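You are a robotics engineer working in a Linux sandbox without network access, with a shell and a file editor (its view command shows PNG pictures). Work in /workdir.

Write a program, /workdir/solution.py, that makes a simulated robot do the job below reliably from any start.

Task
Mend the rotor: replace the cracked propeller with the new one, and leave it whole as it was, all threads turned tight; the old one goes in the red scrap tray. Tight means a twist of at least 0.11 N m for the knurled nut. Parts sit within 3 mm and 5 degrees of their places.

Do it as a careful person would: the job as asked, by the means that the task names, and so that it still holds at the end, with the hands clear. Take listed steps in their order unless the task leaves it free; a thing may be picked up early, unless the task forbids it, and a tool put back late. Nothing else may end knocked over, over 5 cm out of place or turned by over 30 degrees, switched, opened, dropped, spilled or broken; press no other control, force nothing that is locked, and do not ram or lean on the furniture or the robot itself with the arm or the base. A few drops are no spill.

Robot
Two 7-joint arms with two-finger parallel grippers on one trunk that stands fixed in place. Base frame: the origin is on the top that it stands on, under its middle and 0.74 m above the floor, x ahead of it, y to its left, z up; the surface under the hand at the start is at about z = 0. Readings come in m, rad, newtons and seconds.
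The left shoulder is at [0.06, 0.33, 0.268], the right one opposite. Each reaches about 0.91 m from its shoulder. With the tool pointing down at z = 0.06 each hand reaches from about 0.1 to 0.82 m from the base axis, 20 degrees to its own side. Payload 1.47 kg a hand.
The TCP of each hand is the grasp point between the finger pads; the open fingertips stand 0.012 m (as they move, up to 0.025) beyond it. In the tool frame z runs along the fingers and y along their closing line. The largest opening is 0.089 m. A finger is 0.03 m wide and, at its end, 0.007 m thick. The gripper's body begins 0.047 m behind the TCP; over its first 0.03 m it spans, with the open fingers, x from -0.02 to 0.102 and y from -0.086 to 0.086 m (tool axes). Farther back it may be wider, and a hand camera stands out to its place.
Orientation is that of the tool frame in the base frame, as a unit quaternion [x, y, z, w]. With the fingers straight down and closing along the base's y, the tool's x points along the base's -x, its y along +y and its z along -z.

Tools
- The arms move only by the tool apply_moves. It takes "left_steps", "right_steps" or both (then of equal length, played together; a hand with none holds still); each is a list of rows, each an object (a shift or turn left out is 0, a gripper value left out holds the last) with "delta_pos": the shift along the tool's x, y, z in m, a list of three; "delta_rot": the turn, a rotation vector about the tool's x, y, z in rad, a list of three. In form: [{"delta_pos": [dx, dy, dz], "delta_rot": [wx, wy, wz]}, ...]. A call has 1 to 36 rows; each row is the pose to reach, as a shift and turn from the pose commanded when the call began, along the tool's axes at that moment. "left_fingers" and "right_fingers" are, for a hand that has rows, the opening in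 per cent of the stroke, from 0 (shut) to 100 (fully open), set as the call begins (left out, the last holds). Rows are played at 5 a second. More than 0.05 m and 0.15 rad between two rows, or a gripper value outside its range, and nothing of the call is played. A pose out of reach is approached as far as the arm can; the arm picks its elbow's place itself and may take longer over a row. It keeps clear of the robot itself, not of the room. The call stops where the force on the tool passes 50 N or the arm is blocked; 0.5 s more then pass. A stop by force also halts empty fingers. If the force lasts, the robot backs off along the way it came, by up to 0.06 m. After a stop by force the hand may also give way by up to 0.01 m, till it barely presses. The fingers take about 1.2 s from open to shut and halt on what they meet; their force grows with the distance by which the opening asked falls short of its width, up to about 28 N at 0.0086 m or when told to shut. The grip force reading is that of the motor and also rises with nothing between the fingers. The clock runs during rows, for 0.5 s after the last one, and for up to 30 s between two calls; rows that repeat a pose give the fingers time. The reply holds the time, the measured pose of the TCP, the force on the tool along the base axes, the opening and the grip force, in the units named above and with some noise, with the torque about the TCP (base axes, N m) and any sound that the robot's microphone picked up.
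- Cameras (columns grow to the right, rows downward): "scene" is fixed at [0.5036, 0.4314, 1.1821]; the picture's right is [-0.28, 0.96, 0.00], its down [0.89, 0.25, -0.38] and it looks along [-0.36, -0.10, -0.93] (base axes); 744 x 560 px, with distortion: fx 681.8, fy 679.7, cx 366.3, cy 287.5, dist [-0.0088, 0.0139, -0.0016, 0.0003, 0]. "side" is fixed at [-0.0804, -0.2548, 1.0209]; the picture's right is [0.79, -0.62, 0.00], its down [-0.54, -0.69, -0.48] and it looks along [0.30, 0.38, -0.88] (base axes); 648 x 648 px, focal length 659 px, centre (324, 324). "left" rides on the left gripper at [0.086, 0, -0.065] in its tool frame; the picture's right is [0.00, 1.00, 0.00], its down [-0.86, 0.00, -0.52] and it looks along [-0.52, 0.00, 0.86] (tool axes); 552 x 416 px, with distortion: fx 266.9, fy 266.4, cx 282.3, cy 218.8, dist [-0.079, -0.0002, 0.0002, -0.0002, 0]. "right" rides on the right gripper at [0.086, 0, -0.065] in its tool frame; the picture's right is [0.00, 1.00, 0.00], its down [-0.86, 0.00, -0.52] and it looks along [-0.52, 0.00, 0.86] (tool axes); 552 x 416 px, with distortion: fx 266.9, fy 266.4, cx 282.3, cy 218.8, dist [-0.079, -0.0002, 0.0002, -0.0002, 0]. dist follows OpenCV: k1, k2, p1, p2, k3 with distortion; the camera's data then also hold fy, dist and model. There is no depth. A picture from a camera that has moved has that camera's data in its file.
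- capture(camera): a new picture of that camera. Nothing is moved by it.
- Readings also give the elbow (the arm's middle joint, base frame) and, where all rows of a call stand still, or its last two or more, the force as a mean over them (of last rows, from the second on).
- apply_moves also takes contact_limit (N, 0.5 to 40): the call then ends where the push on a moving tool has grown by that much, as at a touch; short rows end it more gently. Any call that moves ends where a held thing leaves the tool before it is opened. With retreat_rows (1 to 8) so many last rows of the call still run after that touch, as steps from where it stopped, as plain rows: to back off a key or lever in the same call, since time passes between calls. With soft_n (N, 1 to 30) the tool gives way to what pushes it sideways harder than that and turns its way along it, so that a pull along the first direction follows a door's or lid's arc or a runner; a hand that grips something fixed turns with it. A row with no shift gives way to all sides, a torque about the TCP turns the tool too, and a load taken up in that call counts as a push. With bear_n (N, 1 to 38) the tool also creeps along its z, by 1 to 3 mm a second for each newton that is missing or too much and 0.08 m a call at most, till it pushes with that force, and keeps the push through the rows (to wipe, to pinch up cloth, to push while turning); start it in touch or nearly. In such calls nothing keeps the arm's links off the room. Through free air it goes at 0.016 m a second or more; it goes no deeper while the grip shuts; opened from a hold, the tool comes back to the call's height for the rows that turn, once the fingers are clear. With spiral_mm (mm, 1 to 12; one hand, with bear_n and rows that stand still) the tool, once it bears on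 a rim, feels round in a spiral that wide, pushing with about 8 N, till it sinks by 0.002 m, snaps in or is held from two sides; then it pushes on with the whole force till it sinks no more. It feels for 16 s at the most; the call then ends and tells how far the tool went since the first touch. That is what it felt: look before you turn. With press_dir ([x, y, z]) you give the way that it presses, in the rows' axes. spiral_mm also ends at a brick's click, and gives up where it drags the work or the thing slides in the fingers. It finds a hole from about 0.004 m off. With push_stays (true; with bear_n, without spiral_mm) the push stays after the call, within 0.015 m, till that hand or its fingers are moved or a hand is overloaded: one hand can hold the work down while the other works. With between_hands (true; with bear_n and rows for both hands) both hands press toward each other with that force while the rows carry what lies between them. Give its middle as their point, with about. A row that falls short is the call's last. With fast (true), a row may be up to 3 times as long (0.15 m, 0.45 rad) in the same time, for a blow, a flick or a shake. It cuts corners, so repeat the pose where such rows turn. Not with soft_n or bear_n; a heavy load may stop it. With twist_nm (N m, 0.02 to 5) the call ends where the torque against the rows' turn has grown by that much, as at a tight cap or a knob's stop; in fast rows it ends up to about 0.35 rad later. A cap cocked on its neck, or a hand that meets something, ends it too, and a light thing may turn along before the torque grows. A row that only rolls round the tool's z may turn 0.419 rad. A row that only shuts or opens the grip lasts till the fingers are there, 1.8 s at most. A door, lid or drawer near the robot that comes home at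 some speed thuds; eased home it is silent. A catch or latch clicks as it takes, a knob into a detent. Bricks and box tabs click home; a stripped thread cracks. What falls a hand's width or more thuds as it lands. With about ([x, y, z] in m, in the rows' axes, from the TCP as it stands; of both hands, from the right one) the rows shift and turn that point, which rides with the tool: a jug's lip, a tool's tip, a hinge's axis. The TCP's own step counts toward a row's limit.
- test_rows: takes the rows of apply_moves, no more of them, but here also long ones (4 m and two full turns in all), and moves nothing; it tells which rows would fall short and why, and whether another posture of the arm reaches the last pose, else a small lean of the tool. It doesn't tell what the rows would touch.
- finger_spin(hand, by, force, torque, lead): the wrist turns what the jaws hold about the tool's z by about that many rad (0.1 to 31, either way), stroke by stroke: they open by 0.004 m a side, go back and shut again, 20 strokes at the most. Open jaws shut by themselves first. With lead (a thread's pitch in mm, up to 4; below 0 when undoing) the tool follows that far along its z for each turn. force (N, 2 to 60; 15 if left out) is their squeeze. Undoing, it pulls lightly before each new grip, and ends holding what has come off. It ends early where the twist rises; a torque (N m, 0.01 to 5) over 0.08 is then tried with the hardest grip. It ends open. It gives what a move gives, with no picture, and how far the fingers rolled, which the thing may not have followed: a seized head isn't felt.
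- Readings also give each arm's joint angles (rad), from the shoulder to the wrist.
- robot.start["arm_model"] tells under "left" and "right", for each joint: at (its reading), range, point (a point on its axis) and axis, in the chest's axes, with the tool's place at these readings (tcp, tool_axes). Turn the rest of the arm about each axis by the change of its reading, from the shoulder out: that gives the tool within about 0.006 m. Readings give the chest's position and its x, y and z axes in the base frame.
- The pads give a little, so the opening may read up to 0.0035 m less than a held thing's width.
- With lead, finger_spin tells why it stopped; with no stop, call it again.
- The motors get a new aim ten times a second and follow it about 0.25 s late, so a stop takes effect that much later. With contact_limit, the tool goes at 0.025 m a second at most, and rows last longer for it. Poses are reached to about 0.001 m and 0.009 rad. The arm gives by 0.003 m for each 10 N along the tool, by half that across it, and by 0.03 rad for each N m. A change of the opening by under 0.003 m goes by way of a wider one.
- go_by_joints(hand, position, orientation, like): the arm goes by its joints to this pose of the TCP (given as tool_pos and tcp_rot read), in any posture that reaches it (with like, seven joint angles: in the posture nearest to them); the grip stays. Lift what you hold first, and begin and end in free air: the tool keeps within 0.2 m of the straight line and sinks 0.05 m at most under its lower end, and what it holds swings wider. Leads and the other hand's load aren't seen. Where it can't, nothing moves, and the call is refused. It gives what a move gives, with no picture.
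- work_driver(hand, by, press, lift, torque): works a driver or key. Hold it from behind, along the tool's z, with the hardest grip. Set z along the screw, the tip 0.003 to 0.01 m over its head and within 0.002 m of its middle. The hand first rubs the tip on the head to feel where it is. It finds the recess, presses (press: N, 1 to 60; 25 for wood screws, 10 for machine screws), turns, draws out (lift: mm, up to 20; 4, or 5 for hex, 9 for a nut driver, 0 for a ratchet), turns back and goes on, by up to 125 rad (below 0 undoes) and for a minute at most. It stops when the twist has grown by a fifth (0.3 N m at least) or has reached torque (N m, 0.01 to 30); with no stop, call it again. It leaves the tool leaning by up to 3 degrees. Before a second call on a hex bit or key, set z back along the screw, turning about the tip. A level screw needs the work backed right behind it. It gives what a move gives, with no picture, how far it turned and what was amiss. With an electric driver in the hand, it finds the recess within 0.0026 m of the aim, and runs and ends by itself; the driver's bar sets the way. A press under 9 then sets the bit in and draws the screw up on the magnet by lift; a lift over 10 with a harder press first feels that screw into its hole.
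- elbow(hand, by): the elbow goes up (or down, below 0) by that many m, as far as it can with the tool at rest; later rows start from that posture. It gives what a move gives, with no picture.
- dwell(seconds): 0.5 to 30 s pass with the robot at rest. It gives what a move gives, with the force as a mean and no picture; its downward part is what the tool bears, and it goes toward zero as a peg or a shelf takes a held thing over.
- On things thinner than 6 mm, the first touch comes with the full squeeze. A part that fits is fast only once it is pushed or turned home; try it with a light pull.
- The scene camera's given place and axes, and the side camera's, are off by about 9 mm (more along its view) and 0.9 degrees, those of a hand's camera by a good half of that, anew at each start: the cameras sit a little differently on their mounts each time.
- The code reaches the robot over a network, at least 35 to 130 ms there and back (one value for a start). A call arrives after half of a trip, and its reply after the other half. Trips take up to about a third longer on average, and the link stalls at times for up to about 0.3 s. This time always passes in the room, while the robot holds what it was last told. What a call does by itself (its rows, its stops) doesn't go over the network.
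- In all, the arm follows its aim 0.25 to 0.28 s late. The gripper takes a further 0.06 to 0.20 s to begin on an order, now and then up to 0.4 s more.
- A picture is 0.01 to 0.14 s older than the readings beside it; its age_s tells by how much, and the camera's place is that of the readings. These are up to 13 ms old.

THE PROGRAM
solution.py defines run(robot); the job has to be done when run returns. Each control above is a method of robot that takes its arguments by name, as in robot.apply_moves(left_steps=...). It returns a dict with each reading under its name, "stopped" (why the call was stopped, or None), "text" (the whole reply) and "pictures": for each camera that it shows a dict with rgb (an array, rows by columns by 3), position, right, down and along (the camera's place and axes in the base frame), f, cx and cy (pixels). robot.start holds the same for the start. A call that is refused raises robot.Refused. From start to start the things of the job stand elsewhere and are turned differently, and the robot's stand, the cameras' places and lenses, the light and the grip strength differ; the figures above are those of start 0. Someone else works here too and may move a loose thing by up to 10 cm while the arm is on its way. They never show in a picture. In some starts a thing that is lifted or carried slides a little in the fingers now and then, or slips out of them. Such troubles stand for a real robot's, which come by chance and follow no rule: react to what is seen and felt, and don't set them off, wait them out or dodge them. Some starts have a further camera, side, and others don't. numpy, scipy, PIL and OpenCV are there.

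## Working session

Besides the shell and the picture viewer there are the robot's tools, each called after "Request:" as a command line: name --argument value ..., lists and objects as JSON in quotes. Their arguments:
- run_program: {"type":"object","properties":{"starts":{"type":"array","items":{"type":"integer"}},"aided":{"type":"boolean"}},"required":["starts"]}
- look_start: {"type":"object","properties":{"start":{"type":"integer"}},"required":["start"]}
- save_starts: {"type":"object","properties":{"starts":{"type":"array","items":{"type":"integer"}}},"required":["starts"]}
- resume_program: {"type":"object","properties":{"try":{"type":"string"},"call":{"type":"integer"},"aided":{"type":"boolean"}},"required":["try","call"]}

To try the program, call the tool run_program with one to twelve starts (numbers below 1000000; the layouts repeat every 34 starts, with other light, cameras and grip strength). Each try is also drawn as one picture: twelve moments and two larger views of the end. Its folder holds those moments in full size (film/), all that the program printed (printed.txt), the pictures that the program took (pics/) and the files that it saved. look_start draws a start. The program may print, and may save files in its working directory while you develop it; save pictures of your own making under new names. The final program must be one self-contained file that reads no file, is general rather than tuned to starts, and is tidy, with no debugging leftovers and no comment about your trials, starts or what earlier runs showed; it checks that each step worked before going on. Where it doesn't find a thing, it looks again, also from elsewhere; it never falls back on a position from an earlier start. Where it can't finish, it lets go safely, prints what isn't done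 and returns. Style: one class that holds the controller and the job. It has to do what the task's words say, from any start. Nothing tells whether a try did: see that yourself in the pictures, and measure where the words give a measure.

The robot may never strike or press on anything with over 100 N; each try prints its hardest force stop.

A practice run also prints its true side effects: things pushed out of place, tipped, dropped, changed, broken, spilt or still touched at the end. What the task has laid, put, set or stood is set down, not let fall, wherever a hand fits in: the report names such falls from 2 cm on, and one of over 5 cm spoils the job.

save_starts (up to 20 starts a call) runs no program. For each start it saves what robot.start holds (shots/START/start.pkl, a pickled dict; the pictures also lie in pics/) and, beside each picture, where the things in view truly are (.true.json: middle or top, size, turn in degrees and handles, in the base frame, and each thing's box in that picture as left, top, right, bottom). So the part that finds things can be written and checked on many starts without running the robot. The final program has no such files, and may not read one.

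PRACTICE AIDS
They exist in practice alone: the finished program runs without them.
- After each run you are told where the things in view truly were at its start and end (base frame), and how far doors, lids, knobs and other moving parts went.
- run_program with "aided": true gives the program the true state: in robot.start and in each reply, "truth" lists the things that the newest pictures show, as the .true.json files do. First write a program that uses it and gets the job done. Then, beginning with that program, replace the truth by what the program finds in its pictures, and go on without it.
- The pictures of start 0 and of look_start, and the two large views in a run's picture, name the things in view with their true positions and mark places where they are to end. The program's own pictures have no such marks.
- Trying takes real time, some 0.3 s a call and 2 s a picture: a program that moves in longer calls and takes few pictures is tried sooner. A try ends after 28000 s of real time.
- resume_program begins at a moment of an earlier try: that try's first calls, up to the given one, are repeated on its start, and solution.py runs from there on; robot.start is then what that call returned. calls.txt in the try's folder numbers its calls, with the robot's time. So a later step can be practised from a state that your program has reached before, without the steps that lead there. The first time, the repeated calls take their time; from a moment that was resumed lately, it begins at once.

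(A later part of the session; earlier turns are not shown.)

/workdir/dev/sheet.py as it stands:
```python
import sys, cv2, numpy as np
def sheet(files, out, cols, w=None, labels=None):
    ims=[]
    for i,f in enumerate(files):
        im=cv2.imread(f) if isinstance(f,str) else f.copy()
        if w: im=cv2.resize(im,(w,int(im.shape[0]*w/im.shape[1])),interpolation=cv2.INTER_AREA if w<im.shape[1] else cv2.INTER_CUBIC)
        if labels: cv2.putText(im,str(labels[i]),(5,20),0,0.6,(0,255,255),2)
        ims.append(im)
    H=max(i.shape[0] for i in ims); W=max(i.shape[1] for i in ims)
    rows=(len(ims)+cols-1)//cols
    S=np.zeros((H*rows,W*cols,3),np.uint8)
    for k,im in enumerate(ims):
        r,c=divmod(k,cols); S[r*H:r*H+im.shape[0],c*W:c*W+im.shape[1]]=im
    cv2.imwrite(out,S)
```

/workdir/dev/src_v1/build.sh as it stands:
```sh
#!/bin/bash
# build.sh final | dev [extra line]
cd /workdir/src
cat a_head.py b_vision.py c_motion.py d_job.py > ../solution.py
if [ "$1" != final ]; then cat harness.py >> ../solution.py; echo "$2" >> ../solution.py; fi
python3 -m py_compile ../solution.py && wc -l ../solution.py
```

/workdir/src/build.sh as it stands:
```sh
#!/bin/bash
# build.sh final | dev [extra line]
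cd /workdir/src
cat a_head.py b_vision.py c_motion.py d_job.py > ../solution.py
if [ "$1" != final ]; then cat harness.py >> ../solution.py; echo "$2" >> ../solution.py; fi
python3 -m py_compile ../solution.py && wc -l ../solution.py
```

```bash
cd /workdir; cat src/c_motion.py
```

```text
    # Room on the bench

    def chart(self, view):
        """Note as empty the space through which the view shows the bench or the tray."""
        for z, empty in self.empty.items():
            empty |= self.from_above(view, 'ground', self.cells, z) > 0.5

    def heights(self, *without):
        """A map of the heights of all things but those; space never seen empty counts as tall."""
        unknown = ~np.all(list(self.empty.values()), axis=0)
        clutter = cv2.morphologyEx(unknown.astype(np.uint8), cv2.MORPH_OPEN, disc(0.03, MAP_CELL))
        heights = TALL * clutter * (self.cells[..., 0] > 0.16) * (distance(self.cells, self.rotor) > 0.12)
        boxes = [(self.rotor, *box) for box in ROTOR_SHAPE] + [(self.cable(), *CABLE)]
        if 'spinner' in self.mounted:
            boxes.append((self.rotor, SPINNER.length, SPINNER.width, SPINNER.seat + SPINNER.height))
        boxes += [(place, PARTS[name].length, PARTS[name].width, PARTS[name].height)
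                  for name, place in self.places.items() if name not in without]
        if NEW in self.places and NEW not in without:
            boxes.append((self.drawn_out(self.places[NEW]), PROPELLER.length, PROPELLER.width, PROPELLER.height))
        for place, length, width, height in boxes:
            heights = np.maximum(heights, height * within(self.cells, place, length, width))
        for column in (MAST, *self.base.values()):
            heights[distance(self.cells, column) < 0.055] = 1.0
        return heights

    def cable(self):
        return self.rotor + [0, 0, np.pi / 2]

    def drawn_out(self, place):
        """A propeller's place, moved lengthwise till it no longer lies under the rotor's cable."""
        blades = np.linspace(-0.5, 0.5, 35)[:, None] * PROPELLER.length * unit(place[2])
        places = (shifted(place, 0.01 * step) for step in sorted(range(-20, 21), key=abs))
        return next((moved for moved in places
                     if not within(moved[:2] + blades, self.cable(), CABLE[0] + 0.03, CABLE[1] + 0.02).any()), place)

    @staticmethod
    def room(taken, poses, discs):
        """The least distance from discs (x, y, radius in the hand's axes) to the taken cells."""
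        free = cv2.distanceTransform((~taken).astype(np.uint8), cv2.DIST_L2, 5) * MAP_CELL
        ahead, aside = unit(poses[..., 3]), unit(poses[..., 3] + np.pi / 2)
        return np.min([on_map(free, poses[..., :2] + x * ahead + y * aside) - radius
                       for x, y, radius in discs], axis=0)

    @staticmethod
    def footprint(part):
        """Discs that cover a gripped part."""
        reach = (part.length - part.width) / 2
        return [(*(along * unit(part.turn or 0.0)), part.width / 2 + 0.002)
                for along in np.linspace(-reach, reach, 1 + int(reach / 0.01))]

    def clearance(self, poses, name=None):
        """The free distance round the hand, with a part in it, at poses of one height."""
        name = name or self.load
        part, heights, z = PARTS.get(name), self.heights(name), poses[..., 2].min()
        side = (part.gape if part else self.opening()) / 2
        levels = [(-0.025, [(0, side + 0.004, 0.016), (0, -side - 0.004, 0.016)]),
                  (0.005, [(0, side + 0.015, 0.018), (0, -side - 0.015, 0.018)]),
                  (0.047, [(0, 0, 0.045), (0, 0.058, 0.028), (0, -0.058, 0.028), (0.085, 0, 0.028)])]
        if part:
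            levels.append((-part.grip, self.footprint(part)))
        return np.min([self.room(heights > max(z + bottom - 0.006, 0), poses, discs)
                       for bottom, discs in levels], axis=0)

    def reach_margin(self, hand, points, z=LOW):
        """How far points lie inside the hand's working ring and clear of the robot's columns.

        The arm farther from the rotor stands by the end of the bench, where a wall may be.
        It works stretched out, so that its elbow never swings back behind its shoulder.
        """
        base = self.base[hand]
        arm = np.asarray(points)[..., :2] - base
        reach = np.linalg.norm(arm, axis=-1)
        least = 0.2 if hand == self.inner else 0.35 + 0.3 * np.clip(z - LOW, 0, HIGH - LOW)
        margins = [reach - least, 0.065 + np.sqrt(ARM ** 2 - z ** 2) - reach]
        for column in (MAST, *(self.base[other] for other in self.base if other != hand)):
            share = np.clip(arm @ (column - base) / (reach ** 2 + 1e-9), 0, 1)
            margins.append(distance(base + share[..., None] * arm, column) - 0.11)
        return np.min(margins, axis=0)

    def free_places(self, name, hands):
        """Places where a part can be set down and picked up again by the hands, best first."""
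        part = PARTS[name]
        points = self.cells[::4, ::4].reshape(-1, 2)
        points = points[np.all([self.reach_margin(hand, points) > 0.025 for hand in hands], axis=0)
                        & (distance(points, self.rotor) < 0.55)]
        headings = self.front + np.arange(24) * np.pi / 12
        poses = np.array([[(*point, part.grip, heading) for heading in headings] for point in points])
        taken = (self.heights(name) > 0) | ~self.empty[0.0]
        gap = np.minimum(self.room(taken, poses, self.footprint(part)) - 0.02, self.clearance(poses, name))
        score = np.full(gap.shape, 0.028)
        for hand in hands:
            roll = wrap(poses[..., 3] - bearing(poses[..., :2] - self.base[hand]))
            usable = np.where(np.abs(roll) < 2.5, gap, -1)
            if part.turn is not None:
                usable = np.maximum(usable, np.roll(usable, 12, axis=1))
            score = np.minimum(score, usable)
        score = np.where(score > 0, 20 * score - distance(poses, self.rotor) - 0.1 * (poses[..., 0] < 0.15)
                         - 0.02 * np.abs(wrap(headings - self.front)), -np.inf)
        places = []
        while len(places) < 5 and np.isfinite(score.max()):
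            pose = poses[np.unravel_index(np.argmax(score), score.shape)]
            places.append(self.place_at(pose, name))
            score[distance(poses, pose) < 0.035] = -np.inf
        if not places:
            raise RuntimeError(f'there is no room on the bench for the {name}')
        return places

    def room_to_turn(self, poses, name):
        """The hand's clearance in a quarter turn to the left, and in one to the right."""
        return np.array([np.min([self.clearance(poses + [0, 0, 0, side * turn], name) for turn in (0, 0.8, 1.6)], axis=0)
                         for side in (1, -1)])

    def tipping_poses(self, name):
        """Poses on the open bench at which the hand can turn and can lie far back, best first."""
        points, base = self.cells[::4, ::4].reshape(-1, 2), self.base[self.hand]
        points = points[(distance(points, base) > 0.51) & (self.reach_margin(self.hand, points) > 0.03)]
        poses = np.array([(*point, NUT.grip, bearing(point - base) + turn)
                          for point, turn in product(points, (0, 0.4, -0.4))])
        heights, nuts = self.heights(name), poses + np.pad(0.015 * unit(poses[:, 3]), ((0, 0), (0, 2)))
        gap = np.min([self.room((heights > 0) | ~self.empty[0.0], nuts, [(0, 0, 0.035)]),
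                      self.room(heights > 0.02, poses, [(-0.06, 0, 0.075), (-0.17, 0, 0.055)]),
                      self.room_to_turn(nuts, name).max(axis=0)], axis=0)
        order = np.argsort(distance(poses, self.rotor) - 20 * np.minimum(gap, 0.035))
        self.dbg = gap[order[0]]
        return poses[order[gap[order] > 0][:5]]

    # The working arm

    def measured(self, hand):
        return (np.array(self.state[f'{hand}_tool_pos']),
                Rotation.from_quat(self.state[f'{hand}_tcp_rot']).as_matrix())

    def tcp(self):
        return np.array(self.state[f'{self.hand}_tool_pos'])

    def opening(self):
        return self.state[f'{self.hand}_opening']

    def pose_at(self, point, z, heading):
        """A pose whose heading is unwound to within the wrist's range."""
        azimuth = bearing(np.asarray(point)[:2] - self.base[self.hand])
        return np.array([*point[:2], z, azimuth + wrap(heading - azimuth)])

    def pose(self, z=None, heading=None):
        """The commanded pose, or that pose at another height or heading."""
        position, axes = self.aim[self.hand]
        roll = self.state[f'{self.hand}_joint angles'][6] * (1 if self.hand == 'left' else -1)
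        rough = bearing(position[:2] - self.base[self.hand]) + roll
        return np.array([*position[:2], position[2] if z is None else z,
                         rough + wrap(bearing(axes[:, 0]) - rough) if heading is None else heading])

    def rows(self, poses):
        position, axes = self.aim[self.hand]
        return [{'delta_pos': (axes.T @ (pose[:3] - position)).tolist(),
                 'delta_rot': Rotation.from_matrix(axes.T @ pointing_down(pose[3], self.lean)).as_rotvec().tolist()}
                for pose in poses]

    @staticmethod
    def line(start, end, step, turn):
        """Evenly spaced poses after the start, up to the end."""
        count = np.ceil(max(1, np.linalg.norm(end[:3] - start[:3]) / step, abs(end[3] - start[3]) / turn))
        return list(np.linspace(start, end, int(count) + 1)[1:])

    def possible(self, corners):
        """Whether the arm can pass through the poses one after the other."""
        start = self.pose()
        if abs(corners[-1][3] - bearing(corners[-1][:2] - self.base[self.hand])) > 2.9:
            return False
        poses = [pose for leg in zip([start, *corners], corners) for pose in self.line(*leg, 0.3, 1.2)]
        rows = [{**row, 'delta_rot': [0, 0, float(start[3] - pose[3])]}
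                for row, pose in zip(self.rows(poses), poses)]
        return 'every row is in reach' in self.robot.test_rows(**{f'{self.hand}_steps': rows})['text']

    def play(self, poses, opening=None, **options):
        """Play poses as one call; tell whether it ran to its end. Raises if the load is lost."""
        hand, start = self.hand, self.pose()
        if opening is not None:
            options[f'{hand}_fingers'] = min(100.0, 100 * opening / STROKE)
        self.state = self.robot.apply_moves(**{f'{hand}_steps': self.rows(poses)}, **options)
        text = self.state['text']
        self.sounds += [line for line in text.splitlines() if line.startswith('heard')]
        ended = not self.state['stopped'] and 'out of reach' not in text
        if 'bear_n' in options or not (ended or "on the row's line" in text):
            self.aim[hand] = self.measured(hand)
            self.trust[hand] = 10 if 'now the measured one' in text else 0
        else:
            path = np.linspace(start, poses[-1], 1000)
            pose = poses[-1] if ended else path[np.argmin(np.linalg.norm(path[:, :3] - self.tcp(), axis=1))]
            self.aim[hand] = (pose[:3].copy(), pointing_down(pose[3], self.lean))
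        if self.load and ('left the tool' in text or not self.holds(self.load)):
            name, self.load = self.load, None
            if name not in self.mounted:
                self.places[name] = self.place_at(self.pose(), name)
            self.lose(name, 'slipped out of the fingers')
        return ended

    def holds(self, name):
        """Whether the shut fingers stand as far apart as a part is wide."""
        if name in self.astray:
            return self.opening() > 0.005
        excess = self.opening() - PARTS[name].span + 0.001
        return excess > -0.006 if self.load else abs(excess) < 0.004

    def lose(self, name, what):
        """Give up the present try, and have a loose part looked for afresh."""
        if name not in self.mounted:
            self.astray.add(name)
        raise RuntimeError(f'the {name} {what}')

    @staticmethod
    def place_at(pose, name):
        """The place of a part that is held at a pose."""
        return np.array([*pose[:2], pose[3] - (PARTS[name].turn or 0.0)])

    def move(self, pose, hold=0, **options):
        """Go straight to a pose through free air.

        Readings scatter round the commanded pose, which no reply tells, so after a touch
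        it is estimated anew as their running mean.
        """
        poses = self.line(self.pose(), pose, 0.03 if self.load else 0.04, 0.14) + [pose] * hold
        for first in range(0, len(poses), 20):
            if not self.play(poses[first:first + 20], **options):
                raise RuntimeError('the arm was stopped on its way')
        hand = self.hand
        if hold or self.trust[hand] == 0:
            self.trust[hand] = min(self.trust[hand] + 1, 10)
            share, (position, axes), (seen, seen_axes) = 1 / self.trust[hand], self.aim[hand], self.measured(hand)
            tilt = Rotation.from_matrix(axes.T @ seen_axes).as_rotvec()
            self.aim[hand] = (position + share * (seen - position),
                              axes @ Rotation.from_rotvec(share * tilt).as_matrix())

    def roll(self, pose, wait=0, **options):
        """Turn quickly about the hand's own axis to a pose; tell whether it got there."""
        start = self.pose()
        return self.play([start] * (1 + wait) + self.line(start, pose, 0.01, 0.39), **options)

    def fingers(self, opening):
        self.play([self.pose()] * 5, opening)

    def tip(self, lean):
        """Lean the hand about the line on which its fingers shut; moves then keep that lean."""
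        for self.lean in np.linspace(self.lean, lean, 1 + int(np.ceil(abs(lean - self.lean) / 0.13)))[1:]:
            self.move(self.pose())

    def feel(self, z, force):
        """Go slowly straight up or down to a height; tell whether a touch ended that."""
        return not self.play(self.line(self.pose(), self.pose(z), 0.0015, 1)[:36], contact_limit=force)

    def rise(self, z=LOW):
        """Go straight up; where the other arm is in the way, turn to the front and draw back."""
        if self.pose()[2] > z - 0.002:
            return
        if self.rotor is not None and distance(self.pose(), self.rotor) < 0.05 and not self.possible([self.pose(z)]):
            self.move(self.pose(heading=self.front))
        try:
            self.move(self.pose(z))
        except RuntimeError:
            if 'would meet' not in self.state['text']:
                raise
            self.move(self.pose(z) + [*(0.04 * unit(bearing(self.base[self.hand] - self.pose()[:2]))), 0, 0])

    def routes(self, goal):
        """A few ways to a pose, as lists of corner poses, the shortest and freest first."""
        start = self.pose()
        vias = self.cells[::12, ::12].reshape(-1, 2)
        vias = [(start[:2] + goal[:2]) / 2, start[:2], goal[:2], *vias[self.reach_margin(self.hand, vias) > 0]]
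        first, last = start[3], goal[3]
        turns = ((first + last) / 2,) * 2, (first, first), (last, last), (first, last)
        ranked = []
        for out, back in product({start[2], max(start[2], HIGH)}, {goal[2], max(goal[2], HIGH)}):
            corners = np.array([[(*start[:2], out, first), (*via, out, arrive), (*via, back, leave),
                                 (*goal[:2], back, last)] for via, (arrive, leave) in product(vias, turns)])
            costs = np.full(len(corners), 3.0 * (out - start[2] + back - goal[2]))
            for leg in range(3):
                poses = np.linspace(corners[:, leg], corners[:, leg + 1], 15, axis=1)
                roll = np.abs(poses[..., 3] - bearing(poses[..., :2] - self.base[self.hand]))
                lack = (np.maximum(0.035 - self.clearance(poses), 0) + np.maximum(roll - 2.85, 0)
                        + np.maximum(-self.reach_margin(self.hand, poses, poses[..., 2]), 0))
                costs += apart(poses[:, 0], poses[:, -1]) * (1 + ((lack / 0.005) ** 2).mean(axis=1))
            for _ in range(2):
                best = np.argmin(costs)
                ranked.append((costs[best], list(corners[best])))
                costs[distance(corners[:, 1], corners[best, 1]) < 0.05] = np.inf
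        return [corners for _, corners in sorted(ranked, key=lambda route: route[0])]

    def approach(self, poses):
        """Travel to just over the first of the poses that the arm can take, and give that pose."""
        self.rise()
        self.tip(0.0)
        for pose in poses:
            over = np.array([*pose[:2], max(pose[2], LOW), pose[3]])
            for corners in [[]] if apart(over, self.pose()) < 0.03 else self.routes(over):
                if self.possible([*corners, over, pose]):
                    self.follow([*corners, over])
                    return pose
        raise RuntimeError(f'the {self.hand} arm cannot get to where it is needed')

    def follow(self, corners):
        """Go through corner poses in stages, with the elbow kept up."""
        for corner, after in zip(corners, [*corners[1:], None]):
            here = self.pose()
            if after is None or apart(here, corner) + apart(corner, after) - apart(here, after) > 1e-4:
                stages = self.line(here, corner, 0.2, 1.0)
                for stage in stages:
                    if distance(stage, self.base[self.hand]) < 0.58:
                        self.raise_elbow()
                    self.move(stage, hold=2 * (after is None and stage is stages[-1]))

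    def raise_elbow(self):
        """Turns of the hand swing the elbow out sideways, and folding the arm then swings it wider."""
        base = self.base[self.hand]
        aside = unit(bearing(self.tcp()[:2] - base) + np.pi / 2)
        if abs((self.state[f'{self.hand}_elbow'][:2] - base) @ aside) > 0.04:
            self.state = self.robot.elbow(hand=self.hand, by=0.2)

    def go_by_joints(self, joints):
        model = self.robot.start['arm_model'][self.hand]
        turn, shift = np.eye(3), np.zeros(3)
        for angle, zero, point, axis in zip(joints, model['at'], model['point'], model['axis']):
            pivot, step = turn @ point + shift, Rotation.from_rotvec(turn @ axis * (angle - zero)).as_matrix()
            turn, shift = step @ turn, step @ (shift - pivot) + pivot
        chest = np.array(self.robot.start['chest axes']).T
        position = chest @ (turn @ model['tcp'] + shift) + self.robot.start['chest position']
        axes = chest @ turn @ np.array(model['tool_axes']).T
        self.state = self.robot.go_by_joints(
            hand=self.hand, position=position.tolist(), like=list(joints),
            orientation=Rotation.from_matrix(axes).as_quat().tolist())
        if self.state['stopped']:
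            self.aim[self.hand] = self.measured(self.hand)
            raise RuntimeError(f'the {self.hand} arm was stopped on its way')
        self.aim[self.hand] = (position, axes)

    def rest(self):
        """Put the working arm out of the other's way."""
        hand = self.hand
        if hand == self.fitter:
            azimuth = 0.25 if hand == 'right' else -0.25
            point = self.base[hand] + 0.48 * unit(azimuth)
            self.approach([self.pose_at(point, 0.4, azimuth + turn) for turn in (0, 1.5, -1.5)])
        else:
            pose, joints = self.home[hand]
            self.approach([pose])
            self.go_by_joints(PARKED if hand == self.inner else UPRIGHT)

    def use(self, hand):
        if hand != self.hand:
            self.rest()
            self.hand = hand
            if hand == self.helper:
                self.go_by_joints(self.home[hand][1])
```

```bash
cd /workdir; sed -n 1,320p src/d_job.py
```

```text
    # Finding things

    def fixed_views(self):
        return [self.look(camera) for camera in self.robot.start['pictures'] if camera not in self.base]

    def look_round(self):
        """Turn the raised hand on the spot and look to four sides."""
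        azimuth = bearing(self.tcp() - [*self.base[self.hand], 0])
        views = []
        for turn in np.copysign(1, self.pose()[3] - azimuth) * np.array([2.35, 0.8, -0.8, -2.35]):
            if self.possible([self.pose(heading=azimuth + turn)]):
                self.move(self.pose(heading=azimuth + turn), hold=2)
                views.append(self.look())
        return views

    def survey(self):
        """Find the rotor, share out the work, clear the helper away and find the other things."""
        views = [self.develop(*shot) for shot in self.robot.start['pictures'].items()]
        for view in views:
            self.chart(view)
        for self.hand, z in (('left', 0.42), ('right', 0.33)):
            self.rise(z)
            azimuth = bearing(self.tcp()[:2] - self.base[self.hand])
            self.move(self.pose(heading=azimuth + np.clip(self.pose()[3] - azimuth, -2.7, 2.7)))
            self.home[self.hand] = (self.pose(), self.state[f'{self.hand}_joint angles'])
        for self.hand in ('right', 'left'):
            views += self.look_round() + self.fixed_views()
            score, self.rotor = max((self.spot_rotor(view) for view in views), key=lambda found: found[0])
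            if score > 0.6:
                break
        else:
            raise RuntimeError('the rotor is not in sight')
        self.inner = min(self.base, key=lambda hand: distance(self.rotor, self.base[hand]))
        right_fits = self.reach_margin('right', self.rotor) > -0.025
        self.fitter, self.helper = ('right', 'left') if right_fits else ('left', 'right')
        self.face_rotor()
        self.hand = self.helper
        self.use(self.fitter)
        views += self.fixed_views()
        for name in (NEW, 'tray'):
            found = [(*self.spot([view], name, self.rotor, 0.6), view.camera in self.base) for view in views]
            score, place, _ = max(found, key=lambda entry: entry[0] + 0.04 * entry[2])
            if score > 0.6:
                self.places[name] = place
            else:
                self.search(name)

    def face_rotor(self):
        across = self.rotor[2] + np.pi / 2
        outward = bearing(self.rotor[:2] - self.base[self.inner])
        self.front = outward + wrap(across - outward, np.pi)

    def look_down_on(self, point):
        """Views of a point from four sides, from as nearly over it as the arm gets."""
        base = self.base[self.hand]
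        azimuth = bearing(point - base)
        point = base + unit(azimuth) * np.clip(distance(point, base), 0.4, 0.62)
        self.approach([self.pose_at(point, HIGH, azimuth + turn) for turn in (0, 1.5, -1.5)])
        return self.look_round()

    def search(self, name):
        """Look for a thing where it was and round about; note its place and give the floor that it lies on."""
        last, best = self.places.get(name, self.rotor)[:2], (0.35, None, None)
        floors = FLOORS if name in self.astray and name not in NUTS else [0.0]
        self.rise()
        self.fingers(STROKE)
        for point in (last, *(last + 0.25 * unit(self.front + np.arange(4) * np.pi / 2))):
            with suppress(RuntimeError):
                views = self.look_down_on(point)
                for floor in floors if views else []:
                    score, place = self.spot(views, name, point, 0.25, floor)
                    if score - floor > best[0]:
                        best = (score - floor, place, floor)
            if best[0] > 0.6:
                break
        if best[1] is None:
            raise RuntimeError(f'the {name} is not in sight')
        self.places[name] = best[1]
        return best[2]

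    def see_below(self, name):
        """Look for a thing under the hand and note its place."""
        view, last = self.look(), self.places[name]
        place = self.measure(view, name, last)
        if place is None and name not in NUTS:
            score, rough = self.spot([view], name, last, 0.13)
            if score > 0.6:
                rough[2] = last[2] if PARTS[name].turn is None else last[2] + wrap(rough[2] - last[2], np.pi)
                place = self.measure(view, name, rough)
                self.places[name] = rough
                if place is None and distance(rough, last) > 0.02:
                    raise RuntimeError(f'the {name} has moved')
        if place is None:
            self.lose(name, 'does not show where it was')
        self.places[name] = place
        return place

    def gauge_rotor(self):
        """Check the fitter's camera on the spinner, which also tells just where that is."""
        self.fingers(SPINNER.gape)
        self.approach([self.pose_at(self.rotor, z, self.front) for z in (0.26, 0.2)])
        score, place = self.spot_rotor(self.look())
        if score < 0.6:
            raise RuntimeError('the rotor does not show under the hand')
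        self.rotor = place
        self.face_rotor()
        self.approach([self.pose_at(place, 0.22, self.front)])

        def find(view):
            dome = self.outline(view, SPINNER, place, SPINNER.seat)
            return None if dome is None else dome[None, :2]

        self.rotor = self.calibrate(find, place, SPINNER.seat + SPINNER.waist, [0], (0.23, 0.23, 0.17, 0.17, 0.17), 1.0)

    def gauge_pair(self, place, z):
        """Check the hand's camera on two holes a stud spacing apart, and give their place."""
        return self.calibrate(lambda view: self.hole_pair(view, place, z, 0.02), place, z, [-STUD_OFFSET, STUD_OFFSET],
                              z + np.array([0.09, 0.09, 0.05, 0.05, 0.05]), 0.4)

    def gauge_studs(self):
        self.use(self.fitter)
        self.fingers(SPINNER.gape)
        self.approach([self.pose_at(self.rotor, LOW, self.front)])
        self.rotor = self.gauge_pair(self.rotor, NUT.seat + NUT.height)
        self.face_rotor()

    # Handling parts on the bench

    def grips(self, name, place, floor=0.0):
        """Poses that hold a part at a place, the freest first and those that missed it last."""
        part = PARTS[name]
        turns = (np.array([0, 1, -1, 2, -2, 3, -3, 4, -4]) * np.pi / 6 if part.turn is None
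                 else part.turn + np.array([0, np.pi]))
        groping = name in self.astray and not self.load
        offsets = (0.0, 0.009, -0.009) if groping else (self.grip_offset(name),)
        poses = np.array([self.pose_at(place[:2] - offset * unit(heading), floor + part.grip, heading)
                          for offset, heading in product(offsets, place[2] + turns)])
        cost = 0.3 * distance(poses, place) - np.minimum(self.clearance(poses, name), 0.015)
        if part.turn is not None:
            cost += 0.001 * np.abs(poses[:, 3] - self.pose()[3])
        for miss in self.misses if groping else []:
            cost += 0.02 * (distance(poses, miss) < 0.006) * (np.abs(wrap(poses[:, 3] - miss[3], np.pi)) < 0.6)
        return poses[np.argsort(cost.round(5), kind='stable')]

    def grip_offset(self, name):
        return self.hub_offset if PARTS[name] is PROPELLER and self.hand == self.fitter else 0.0

    def over(self, place, name, height):
        """The pose nearest in heading to the present one that holds a part at a place."""
        part, heading = PARTS[name], self.pose()[3]
        if part.turn is not None:
            heading += wrap(place[2] + part.turn - heading, np.pi)
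        return np.array([*(place[:2] - self.grip_offset(name) * unit(heading)), height, heading])

    def descend(self, z):
        """Go straight down to a height, the last bit slowly; tell whether a touch stopped that early."""
        if not self.play(self.line(self.pose(), self.pose(z + 0.004), 0.03, 1), contact_limit=5):
            return True
        for _ in range(3):
            if self.feel(z, 4) or abs(self.tcp()[2] - z) < 0.0012:
                break
            self.aim[self.hand][0][2] = self.tcp()[2]
        return False

    def grasp(self, name, floor):
        """Shut the fingers on a part that stands at that floor."""
        self.fingers(0)
        if not self.holds(name):
            self.fingers(PARTS[name].gape)
            self.lose(name, 'is not between the fingers')
        self.load, self.lift = name, self.tcp()[2] - floor

    def pull(self, height):
        """Draw the gripped part straight up, and let go of it if it holds fast."""
        name, z = self.load, self.pose()[2]
        if self.feel(z + height, 25):
            self.feel(z, 3)
            self.release()
            raise RuntimeError(f'the {name} does not come off')

    def release(self):
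        part, self.load = PARTS[self.load], None
        self.fingers(part.gape)

    def hand_for(self, name, hand):
        """That hand, unless a thing lies beyond its reach and less so for the other."""
        return max(self.base, key=lambda each: (min(self.reach_margin(each, self.places[name]), 0), each == hand))

    def pick_up(self, name, hand):
        """Pick a part up from the bench, with that hand if it reaches."""
        part = PARTS[name]
        for _ in range(3):
            self.use(self.hand_for(name, hand))
            self.rise()
            self.fingers(part.gape)
            pose = self.approach(self.grips(name, self.places[name]))
            place = self.see_below(name)
            if apart(self.over(place, name, pose[2]), pose) < 0.025:
                break
        else:
            raise RuntimeError(f'the {name} does not stay in one place')
        if self.hand not in self.mount and part is PROPELLER:
            place = self.places[name] = self.gauge_pair(place, part.height)
            self.move(self.pose(heading=pose[3]))
        self.move(self.over(place, name, part.height + 0.055), hold=2, contact_limit=5)
        if distance(self.see_below(name), place) > 0.012:
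            raise RuntimeError(f'the {name} has moved')
        self.move(self.over(self.places[name], name, part.height + 0.055), hold=2)
        if self.descend(part.grip):
            self.lose(name, 'is hemmed in')
        self.grasp(name, 0.0)
        self.ahead = self.sight_load()[0]
        if part is PROPELLER:
            self.draw_out(self.places[name])
        self.rise()

    def draw_out(self, place):
        """Slide a gripped propeller lengthwise from under the rotor's cable, if it lies there."""
        shift = self.drawn_out(place)[:2] - place[:2]
        if shift.any():
            self.move(self.pose() + [0, 0, 0.003, 0])
            self.move(self.pose() + [*shift, 0, 0], contact_limit=5)

    def lower(self, floor):
        """Lower the load till it touches; tell whether that was at the floor."""
        z = floor + self.lift
        landed = (self.play(self.line(self.pose(), self.pose(z + SLIDE), 0.03, 1), contact_limit=4)
                  and self.feel(z - 0.035, 3))
        if not landed:
            self.rise()
        return landed

    def set_down(self, poses, lean=0.0):
        """Set the load down on the bench, at the first of the poses that the arm can take."""
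        name, pose = self.load, self.approach(poses)
        self.tip(lean)
        if not self.lower(0.0):
            self.empty[0.0][distance(self.cells, pose) < 0.03] = False
            raise RuntimeError(f'the {name} did not come to rest on the bench')
        self.release()
        self.places[name] = self.place_at(pose, name)

    def park(self, hands):
        """Set the load down on the open bench, within reach of the hands, and see that it lies there."""
        name = self.load
        self.set_down([pose for place in self.free_places(name, hands) for pose in self.grips(name, place)[:2]])
        self.move(self.pose(PARTS[name].height + 0.055), hold=2)
        if name not in self.astray:
            self.see_below(name)
        self.rise()

    def take(self, name, hand):
        """Get a part from the bench into a hand; the other brings it nearer if need be."""
        for _ in range(3):
            if not self.load:
                self.pick_up(name, hand)
            if self.hand == hand:
                return
            self.park(self.base)
        raise RuntimeError(f'the {name} stays beyond the reach of the {hand} hand')

    # Parts that have gone astray

    def retrieve(self, name):
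        """Find a thing again; a part is gripped however it lies and is stood on the open bench."""
        if name == 'tray':
            self.search(name)
        elif name in NUTS:
            self.grope(name)
            if self.hand != self.fitter:
                self.park(self.base)
                self.use(self.fitter)
                self.grope(name)
            self.stand_up(name)
        else:
            self.grope(name)
            self.park({self.hand, self.fitter})
        self.astray.remove(name)

    def grope(self, name):
        """Look for a part, go down round it as far as a touch allows and lift it."""
        part, gape = PARTS[name], PARTS[name].gape
        self.rise()
        if part is NUT and not self.misses and distance(self.places[name], self.stud(name)) < 0.005:
            floor, gape = PIN_TOP, NUT_GAPE              # it may have dropped back on its stud
        else:
            floor = self.search(name)
        if distance(self.places[name], self.rotor) < 0.035:
            floor = max(floor, part.seat)
        self.use(self.hand_for(name, self.hand))
        self.fingers(gape)
        self.misses.append(self.approach(self.grips(name, self.places[name], floor)))
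        self.descend(floor + part.grip - 0.004)
        if part is NUT and self.tcp()[2] > floor + part.grip + 0.01:
            raise RuntimeError(f'the {name} is hemmed in')
        self.grasp(name, floor - 0.012)
        self.pull(0.03)
        self.misses.clear()

    def squeeze(self, heading, z):
        """Centre the nut under the hand between the fingers and give its width."""
        self.move(self.pose(0.055))
        self.roll(self.pose(heading=heading), wait=2, opening=SPINNER.gape)
        self.descend(z)
        self.fingers(0)
        width = self.opening()
        self.fingers(SPINNER.gape)
        return width

    def stand_up(self, name):
        """Set a nut down and tip it over till it is round to the touch and its wide end is up."""
        self.set_down(self.tipping_poses(name))
        for _ in range(6):
            heading = self.pose()[3]
            across = heading + np.pi / 2 * (1, -1)[np.argmax(self.room_to_turn(self.pose(NUT.grip), name))]
            widths = np.array([self.squeeze(each, NUT.grip - 0.003) for each in (heading, across)])
            if widths.min() < 0.005:
                break
            amiss = np.abs(widths - NUT.span)
            if np.ptp(widths) < 0.001 and amiss.max() < 0.002 and self.squeeze(across, NUT.grip + 0.006) > 0.018:
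```

```bash
cd /workdir; sed -n 321,620p src/d_job.py
```

```text
                return self.rise()
            self.tip_over(name, across if amiss[1] < amiss[0] - 0.001 else heading)
        raise RuntimeError(f'the {name} does not stand upright')

    def tip_over(self, name, heading):
        """Grip a nut leaning one way and set it down leaning far the other: it falls on its next face."""
        first, second = -0.21, 1.05
        held, middle = np.array([-0.006, 0.0, 0.021]), self.pose(NUT.waist)[:3]
        self.move(self.pose(0.06))
        self.roll(self.pose(heading=heading))
        self.tip(first)
        tcp = middle - pointing_down(heading, first) @ held
        self.move(np.array([*tcp[:2], 0.06, heading]), hold=2)
        self.descend(tcp[2])
        self.grasp(name, 0.0)
        self.set_down(self.tipping_poses(name), second)
        self.places[name][:2] += (pointing_down(self.pose()[3], second) @ held)[:2]
        self.rise()
        self.tip(0.0)
        self.move(np.array([*self.places[name][:2], *self.pose()[2:]]))

    # Work on the rotor

    def stud(self, name):
        return shifted(self.rotor, STUD_OFFSET * (2 * NUTS.index(name) - 1))[:2]

    def lift_off(self, name):
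        """Grip the spinner, the plate or the propeller and draw it straight up off the rotor."""
        part = PARTS[name]
        self.use(self.fitter)
        self.rise()
        self.fingers(part.gape)
        headings = self.front + np.array(part.approaches)
        offsets = (0.0, 0.006, 0.011, -0.006, -0.011) if part is PROPELLER else (0.0,)
        pose = self.approach([self.pose_at(self.rotor[:2] - offset * unit(heading), part.seat + part.grip, heading)
                              for offset, heading in product(offsets, headings)])
        if part is PROPELLER:
            self.hub_offset = float((self.rotor[:2] - pose[:2]) @ unit(pose[3]))
        self.rotor_grips[NEW if name == OLD else name] = pose
        self.descend(pose[2])
        self.grasp(name, part.seat)
        self.pull(0.014 if part is SPINNER else 0.036)
        self.mounted.remove(name)

    def reach_nut(self, name):
        """Hover over a stud; give the least and the greatest heading that the hand has room for."""
        stud = self.stud(name)
        pose = self.approach([self.pose_at(stud, NUT_GRIP, self.front)])
        limits = []
        for side in (-1, 1):
            turns = (turn for turn in np.arange(1.5, 0.2, -0.15)
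                     if self.possible([pose, *(pose + [0, 0, up, side * (turn + 0.1)] for up in (0, 0.012))]))
            limits.append(pose[3] + side * next(turns, 0.0))
        if limits[1] - limits[0] < 0.8:
            raise RuntimeError(f'there is no room to turn the {name}')
        return limits

    def spin(self, by, force, torque):
        """Turn a nut with the wrist's own strokes; tell whether the twist rose to that torque."""
        self.state = self.robot.finger_spin(hand=self.hand, by=by, force=force, torque=torque, lead=1 if by > 0 else -1)
        self.aim[self.hand], self.trust[self.hand] = self.measured(self.hand), 0
        return 'rose to the torque' in self.state['text']

    def grip_nut(self, name):
        self.play([self.pose()] * 4, 0)
        if abs(self.opening() - NUT.span + 0.001) > 0.003:
            self.fingers(NUT.gape)
            raise RuntimeError(f'the fingers did not shut on the {name}')

    def nut_is_fast(self):
        """Try the gripped nut with a light pull."""
        return self.feel(self.pose()[2] + 0.006, 5)

    def straddle(self, name):
        """Lower the open fingers round a nut on its stud; give the range of headings."""
        self.use(self.fitter)
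        self.rise()
        self.fingers(NUT_GAPE)
        limits = self.reach_nut(name)
        self.move(self.pose(NUT_GRIP + 0.02), hold=2)
        if self.descend(NUT_GRIP):
            raise RuntimeError(f'the fingers did not go round the {name}')
        return limits

    def unscrew(self, name):
        least, most = self.straddle(name)
        start, turned = np.array([*self.stud(name), NUT_GRIP, least]), 0.0
        self.roll(start)
        while turned < 10 * 2 * np.pi:
            self.grip_nut(name)
            self.roll(self.pose(heading=most))
            turned += most - least
            if turned > 4.5 * 2 * np.pi and not self.nut_is_fast():
                self.load, self.lift = name, self.tcp()[2] - 0.006 - STUD_TOP
                self.mounted.remove(name)
                return
            stuck = abs(self.state[f'{self.hand}_moment'][2]) > 0.1
            self.roll(start, wait=3, opening=NUT_GAPE)
            if stuck and turned < 2 * np.pi:
                self.spin(-1.0, 60, 0.5)
                self.fingers(NUT_GAPE)
                self.move(start, hold=2)
        raise RuntimeError(f'the {name} does not come off')

    def sight_load(self):
        """How far ahead of the TCP and aside the hand's camera shows the load's middle."""
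        name = self.load
        if name == 'spinner':                            # its knob is hidden; it centres itself
            return np.zeros(2)
        view = self.look()
        floor = view.position[2] - EYE_ABOVE - self.lift
        place = self.measure(view, name, self.place_at(self.pose(), name), floor)
        if place is None:
            self.lose(name, 'does not sit well in the fingers')
        axes = pointing_down(bearing(view.axes[0]) + np.pi / 2)[:2, :2]
        return (place[:2] - view.position[:2]) @ axes + [EYE_AHEAD, 0]

    def line_up(self, target, top):
        """Hold the load just over a top, in line with the target.

        If it seems to have come nearer the camera since it was gripped, it has slid down.
        """
        self.move(self.pose(top + SLIDE + self.lift), hold=2, contact_limit=4)
        ahead, aside = self.sight_load()
        self.lift += (EYE_ABOVE + self.lift - PARTS[self.load].height) * (ahead - self.ahead) / (EYE_AHEAD - ahead)
        pose = self.pose()
        pose[:2] = target[:2] - pointing_down(pose[3])[:2, :2] @ [self.ahead, aside]
        self.move(pose, hold=2)

    def fit(self, name):
        """Put the propeller, the plate or the spinner on the rotor and push it home."""
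        part = PARTS[name]
        self.take(name, self.fitter)
        self.approach([self.rotor_grips[name]])
        self.line_up(self.rotor, NUT.seat + NUT.height if part is SPINNER else PIN_TOP)
        home, self.sounds = part.seat + self.lift, []

        def is_home():
            if part is SPINNER:
                return 'snap' in str(self.sounds) and self.tcp()[2] < home + SLIDE
            return abs(self.tcp()[2] - home) < 0.0025

        self.feel(home - 0.004, 4)
        if not is_home() or self.tcp()[2] > home + 0.0015:
            self.play([self.pose()] * 5, bear_n=10, spiral_mm=4)
        if not is_home():
            self.pull(0.035)
            raise RuntimeError(f'the {name} did not go home')
        self.release()
        self.mounted.add(name)
        del self.places[name]

    def start_thread(self, name, least, most):
        self.move(self.pose(PIN_TOP + SLIDE + self.lift), contact_limit=4)
        self.roll(self.pose(heading=most))
        self.line_up(self.stud(name), STUD_TOP)
        if not self.feel(STUD_TOP + self.lift - 0.005, 2.5):
            raise RuntimeError(f'the {name} missed its stud')
        self.roll(self.pose(heading=least), bear_n=3)
        if not self.nut_is_fast():
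            raise RuntimeError(f'the {name} did not take the thread')
        self.load, self.turned[name] = None, most - least
        self.mounted.add(name)
        del self.places[name]
        self.fingers(NUT_GAPE)

    def screw_on(self, name):
        """Run a nut down its stud till it seats."""
        if name not in self.mounted:
            self.take(name, self.fitter)
            least, most = self.reach_nut(name)
            self.start_thread(name, least, most)
            self.move(self.pose(0.106), hold=2)
            self.move(np.array([*self.stud(name), *self.pose()[2:]]), hold=2)
        else:
            least, most = self.straddle(name)
        start = np.array([*self.stud(name), NUT_GRIP, most])
        while self.turned[name] < 1.5 * THREAD:
            self.roll(start, wait=3, opening=NUT_GAPE)
            self.grip_nut(name)
            seated = not self.roll(self.pose(heading=least), twist_nm=0.08)
            self.turned[name] += most - self.pose()[3]
            if seated:
                break
        self.fingers(NUT_GAPE)
        if not 0.7 * THREAD < self.turned[name] < 1.5 * THREAD:
            self.take_off(name)
            raise RuntimeError(f'the {name} did not run down its thread')

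    def tighten(self, name):
        least, most = self.straddle(name)
        for torque in TIGHT:
            self.roll(self.pose(heading=most))
            if self.spin(min(1.5, most - least), 30, torque):
                return
        raise RuntimeError(f'the {name} is not tight yet')

    # The job

    def take_off(self, name):
        """Take a part off and park it; the old propeller stays in a hand that reaches the tray."""
        if name in self.mounted:
            (self.unscrew if name in NUTS else self.lift_off)(name)
            self.rise()
            if name != OLD:
                self.park([self.fitter])
            elif self.hand_for('tray', self.fitter) != self.fitter:
                self.park(self.base)

    def make_room(self):
        """Keep a place free where the old propeller can go from one hand to the other."""
        if self.hand_for('tray', self.fitter) != self.fitter:
            self.places[OLD] = self.free_places(OLD, self.base)[0]

    def scrap(self):
        """Lay the old propeller in the tray, which is looked at crosswise so that both ends show."""
        self.take(OLD, self.hand_for('tray', self.fitter))
        tray = self.places['tray']
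        poses = np.array([self.pose_at(tray[:2] + back * unit(heading), LOW, heading)
                          for back, heading in product((0, 0.05, 0.1), tray[2] + np.array([0.5, -0.5]) * np.pi)])
        self.approach(poses[np.argsort(-np.minimum(self.clearance(poses), 0.03), kind='stable')])
        tray = self.see_below('tray')
        self.approach(self.grips(OLD, tray, TRAY.floor))
        if not self.lower(TRAY.floor):
            raise RuntimeError('the old propeller did not go into the tray')
        self.release()
        self.places[OLD] = tray
        self.move(self.pose(0.08), hold=2)
        place = self.measure(self.look(), OLD, tray, TRAY.floor)
        tips = None if place is None else np.array([shifted(place, side * PROPELLER.length / 2)[:2] for side in (-1, 1)])
        if tips is None or not within(tips, tray, TRAY.length, TRAY.width).all():
            raise RuntimeError('the old propeller does not lie in the tray')
        self.rise()

    def recover(self):
        """Empty the hand, so that the next try grips afresh, and fetch back what has gone astray."""
        if self.load:
            self.park({self.hand, self.fitter})
        for name in sorted(self.astray):
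            self.retrieve(name)

    def persist(self, step, *arguments):
        """Do a step, starting it over after each setback."""
        for tries in range(1, TRIES + 1):
            try:
                if tries > 1:
                    self.recover()
                return step(*arguments)
            except self.setbacks as setback:
                if tries == TRIES:
                    raise
                print(f'Trying again: {setback}.')

    def steps(self):
        return [('find the rotor, the new propeller and the tray', self.survey),
                ('measure the rotor', self.gauge_rotor),
                ('make room on the bench', self.make_room),
                ('take off the spinner', self.take_off, 'spinner'),
                ('measure the studs', self.gauge_studs),
                *((f'take off the {name}', self.take_off, name) for name in (*NUTS, 'plate', OLD)),
                ('scrap the cracked propeller', self.scrap),
                *((f'fit the {name}', self.fit, name) for name in (NEW, 'plate')),
                *((f'screw on the {name}', self.screw_on, name) for name in NUTS),
                *((f'tighten the {name}', self.tighten, name) for name in NUTS),
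                ('fit the spinner', self.fit, 'spinner')]

    def let_go(self):
        """Set down what the hand still holds and raise it clear of the work."""
        if self.load:
            with suppress(*self.setbacks):
                self.park([self.hand])
        with suppress(*self.setbacks):
            while self.load and not self.feel(self.pose()[2] - 0.05, 3):
                pass
        with suppress(*self.setbacks):
            self.load = None
            self.fingers(min(self.opening() + 0.008, STROKE))
            self.rise(0.24)

    def run(self):
        steps = self.steps()
        try:
            while steps:
                self.persist(*steps[0][1:])
                steps.pop(0)
        except self.setbacks as failure:
            print(f'Stopped: {failure}. Not done: {"; ".join(step[0] for step in steps)}.')
        else:
            print('The rotor is mended and the cracked propeller lies in the scrap tray.')
        self.let_go()


def run(robot):
    RotorRepair(robot).run()
```

```bash
cd /workdir; ls; ls dev; for f in dev/exp.sh dev/xbase.py dev/x1.py dev/v7.py dev/v8.py dev/ed.py dev/why.sh; do echo "--- $f"; cat $f; done
```

```text
__pycache__
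dev
log.txt
pics
runs
shots
solution.py
src
start0
__pycache__
bare_040_start8_7.npy
base.py
data.py
e1.py
e10.py
e11.py
e12.py
e13.py
e14.py
e15.py
e16.py
e17.py
e18.py
e19.py
e2.py
e20.py
e21.py
e22.py
e23.py
e3.py
e4.py
e5.py
e6.py
e7.py
e8.py
e9.py
ed.py
exp.sh
last.sh
lay.py
mkbare.py
runlog.py
s1.py
s2.py
s3.py
s4.py
sheet.py
src_v1
t1.py
t2.py
t3.py
t4.py
v1.py
v2.py
v3.py
v4.py
v5.py
v6.py
v7.py
v8.py
why.sh
x1.py
x2.py
xbase.py
--- dev/exp.sh
#!/bin/bash
# exp.sh run start stateNo file.py : build a resumed experiment; prints the call number
cd /workdir; f=$(ls $PWD/runs/$1_start$2/state$3_*.pkl)
src/build.sh dev "TRIES=4; RESUME='$f'" >/dev/null; cat dev/xbase.py >> solution.py; [ -n "$4" ] && cat $4 >> solution.py; python3 -m py_compile solution.py; basename $f
--- dev/xbase.py

def tru(job, name):
    return [(t['name'], t.get('centre'), t['size'], t['yaw'], t.get('tilt')) for t in job.robot.truth if name in t['name']]
def drop(job, to=None, step=0.03):
    """let the load fall while moving to a pose, as a slip would"""
    name = job.load; job.load = None; here = job.pose()
    poses = job.line(here, to, step, 0.14) if to is not None else [here] * 3
    job.play(poses, job.opening() + 0.008)
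    job.places[name] = job.place_at(job.pose(), name); job.astray.add(name)
def report(job, key, cams=('scene', 'side', None)):
    a = []
    for c in cams:
        if c is None or c in job.robot.start['pictures']: job.robot.capture(camera=c or job.hand); a += tru(job, key)
    a = {str(t[1]): t for t in a}
    print(key, [(t[1], t[3], t[4]) for t in a.values()])
    return list(a.values())
def again(job):
    for k in range(4):
        try: return job.recover()
        except job.setbacks as e: print('  setback', e)
    raise SystemError
def fill_bare(job, d):
    """chart the calibrated views of the earlier try, as that try had no such map"""
    import glob, json
    job.bare[:] = np.load(d)
--- dev/x1.py
def EXPERIMENT(job):
    for k, (at, d) in enumerate([((0.42, 0.12), (0.09, -0.03)), ((0.38, 0.0), (-0.04, 0.11)), ((0.45, -0.05), (0.0, 0.12)), ((0.35, 0.1), (0.1, -0.1))]):
        name = NUTS[k % 2]
        job.take(name, 'right')
        p = job.approach([job.pose_at(at, LOW, job.front)])
        drop(job, p + [*d, 0, 0.3], 0.04)
        report(job, 'nut', ('scene', None))
        again(job)
        report(job, 'nut', (None,))
--- dev/v7.py
from v4 import *
seen=set()
for d in sorted(glob.glob('/workdir/runs/03[4-7]_start*')+glob.glob('/workdir/runs/04[02]_start*'),reverse=True):
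    n=int(d.split('start')[-1])%34
    if n in seen or len(glob.glob(d+'/state*'))<13: continue
    seen.add(n); out=[]
    for k in (7,12):
        j=job(d,k); j.hand=j.fitter; p=j.tipping_poses(S.NUTS[0]); out.append('%.0f'%(1000*j.dbg))
    print(n,j.fitter[0],*out,end='; ')
--- dev/v8.py
from v4 import *
from sheet import sheet
from itertools import product
seen=set(); ims=[]
for d in sorted(glob.glob('/workdir/runs/03[4-7]_start*')+glob.glob('/workdir/runs/04[02]_start*'),reverse=True):
    n=int(d.split('start')[-1])%34
    if n in seen or len(glob.glob(d+'/state*'))<13: continue
    seen.add(n); out=[]
    for k in (7,12):
        j=job(d,k); j.hand=j.fitter; name=S.NUTS[0]
        if k==7: j.places.pop(S.OLD,0)
        for rmin,turns in((0.51,(0,.4,-.4)),(0.51,(0,.4,-.4,.8,-.8)),(0.46,(0,.4,-.4,.8,-.8))):
            points, base = j.cells[::4, ::4].reshape(-1, 2), j.base[j.hand]
            points = points[(S.distance(points, base) > rmin) & (j.reach_margin(j.hand, points) > 0.03)]
            poses = np.array([(*point, 0.033, S.bearing(point - base) + turn) for point, turn in product(points, turns)])
            heights, nuts = j.heights(name), poses + np.pad(0.015 * S.unit(poses[:, 3]), ((0, 0), (0, 2)))
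            g=np.array([j.room((heights > 0) | ~j.empty[0.0], nuts, [(0, 0, 0.035)]), j.room(heights > 0.02, poses, [(-0.06, 0, 0.075), (-0.17, 0, 0.055)]), j.room_to_turn(nuts, name).max(axis=0)])
            out.append('%.0f'%(1000*g.min(0).max()))
        if k==7 and int(out[0])<8:
            im=cv2.cvtColor(top(np.minimum(heights*3+0.25*~j.empty[0.0]+0.1*(heights>0),1)),cv2.COLOR_GRAY2BGR); im[...,2]=np.maximum(im[...,2],top(0.4*(S.distance(j.cells,base)>0.51)*(j.reach_margin(j.hand,j.cells)>0.03))); ims.append(im[80:270,70:310])
    if min(map(int,out))<8: print(n,*out,end='; ')
sheet(ims[:8],'/tmp/a.png',4,w=400)
--- dev/ed.py
import re
def sub(f,a,b):
    f='/workdir/src/'+f; s=open(f).read(); assert s.count(a)==1,(f,a,s.count(a)); open(f,'w').write(s.replace(a,b))
def method(f,name,new):
    """replace a whole method"""
    f='/workdir/src/'+f; s=open(f).read()
    m=re.search(r'(    @staticmethod\n)?    def '+name+r'\(.*?(?=\n\n    (def|@|#) |\n\n    @|\n\n\n|\Z)',s,re.S); assert m,name
    rest=s[m.end():]
    if not new.strip(): rest=rest[2:]
    open(f,'w').write(s[:m.start()]+new.strip('\n')+(rest if rest else '\n\n'))
--- dev/why.sh
#!/bin/bash
# why.sh run start [nth=1] [before=12] [after=0]
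f=/workdir/runs/$1_start$2/log.txt
n=$(grep -n '^!!' $f | sed -n "${3:-1}p" | cut -d: -f1)
sed -n "$((n-${4:-12})),$((n+${5:-0}))p" $f | sed 's/hand would fall short: //; s/another posture of the arm reaches the last pose/OTHER/; s/no clear posture reaches the last pose from here/NONE/; s/ Mz [-0-9.]*//' | { [ -z "$Q" ] && sed 's/ *q [-0-9. ]* E [-0-9. ]*$//' || cat; } | grep -v 'elbowR\|elbowL\|^>> use' | cut -c1-${W:-200}
```

```bash
cd /workdir/dev; cat v4.py runlog.py; cd /workdir; src/build.sh final; cd dev; time python3 v8.py
```

```text
import sys; sys.path.insert(0,'/workdir/dev')
from runlog import *
import solution as S, cv2
def caps(d):
    """captures of a resumed run: the last pictures in its folder"""
    fs=sorted(glob.glob(d+'/pics/*.png'),key=lambda f:int(f.split('/')[-1].split('_')[0]))
    c=[(int(m.group(1)),m.group(2)) for m in re.finditer(r'^#(\d+) capture (\w+)',open(d+'/log.txt').read(),re.M)]
    return [(n,cam,f) for (n,cam),f in zip(c,fs[-len(c):])]
def searches(d):
    """(name, middle, files of its views) for each look_down_on"""
    C={n:f for n,cam,f in caps(d)}; out=[]; last=[]
    for l in open(d+'/log.txt'):
        m=re.match(r'#(\d+) capture',l)
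        if m: last.append(C[int(m.group(1))]); new=True
        m=re.match(r'   = spot \[((?:\w+,)+\w+)\] (.*?) \[(.*?)\]',l)
        if m and new: out.append((m.group(2),np.array(m.group(3).split(),float),last[-len(m.group(1).split(',')):])); new=False
    return out
def top(a): return (np.clip(a,0,1)[::-1,::-1]*255).astype(np.uint8)
"""captures of a run with the true places known at that time"""
import re,glob,json,numpy as np,sys
sys.path.insert(0,'/workdir/dev'); sys.path.insert(0,'/workdir')
from data import load
def captures(d):
    fs=[f for f in sorted(glob.glob(d+'/pics/*.png'),key=lambda f:int(f.split('/')[-1].split('_')[0])) if not f.split('/')[-1].startswith('000')]
    L=open(d+'/log.txt').read().split('\n'); out=[]; step=''; mount={}; hand='right'
    for i,l in enumerate(L):
        if l.startswith('>>'): step=l
        m=re.match(r'#(\d+) capture (\w+)',l)
        if m:
            hand=m.group(2); after=[]
            for k in L[i+1:]:
                if not k.startswith('   '): break
                after.append(k)
            out.append(dict(call=int(m.group(1)),cam=hand,step=step,after=after,mount=dict(mount),line=i))
        if l.startswith('   mount'): mount[hand]=np.array(l.split('[')[1].strip(' ]').split(),float)/1000
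    assert len(out)==len(fs),(len(out),len(fs))
    for o,f in zip(out,fs): o['file']=f
    return out
def job(d,k=None):
    import pickle,solution as S
    f=sorted(glob.glob(d+'/state*.pkl'))[-1 if k is None else k-1]; st=pickle.load(open(f,'rb'))
    class R: start=dict(st.pop('start'),pictures=dict.fromkeys(st.pop('cams'))); Refused=Exception
    j=S.RotorRepair(R); sh=j.cells.shape[:2]
    st['empty']={z:np.unpackbits(e)[:sh[0]*sh[1]].reshape(sh).astype(bool) for z,e in st['empty'].items()}
    j.__dict__.update(st); j.state=st['_state']; return j
1334 ../solution.py
15 -1 7 21 -1 7 21; 32 -10 2 10 8 8 10; 25 -10 -10 -10 -10 -10 -10; 22 7 7 19 7 7 19; 20 2 2 24 2 2 24; 18 -18 -18 -12 -18 -18 -7; 13 -18 -18 -7 -18 -18 8; 11 -3 -0 4 7 7 16; 4 -4 15 29 -4 20 29; 29 -14 -7 5 11 11 20; 10 -7 -7 15 3 3 15; 
real	0m55.229s
user	0m51.107s
sys	0m4.242s
```

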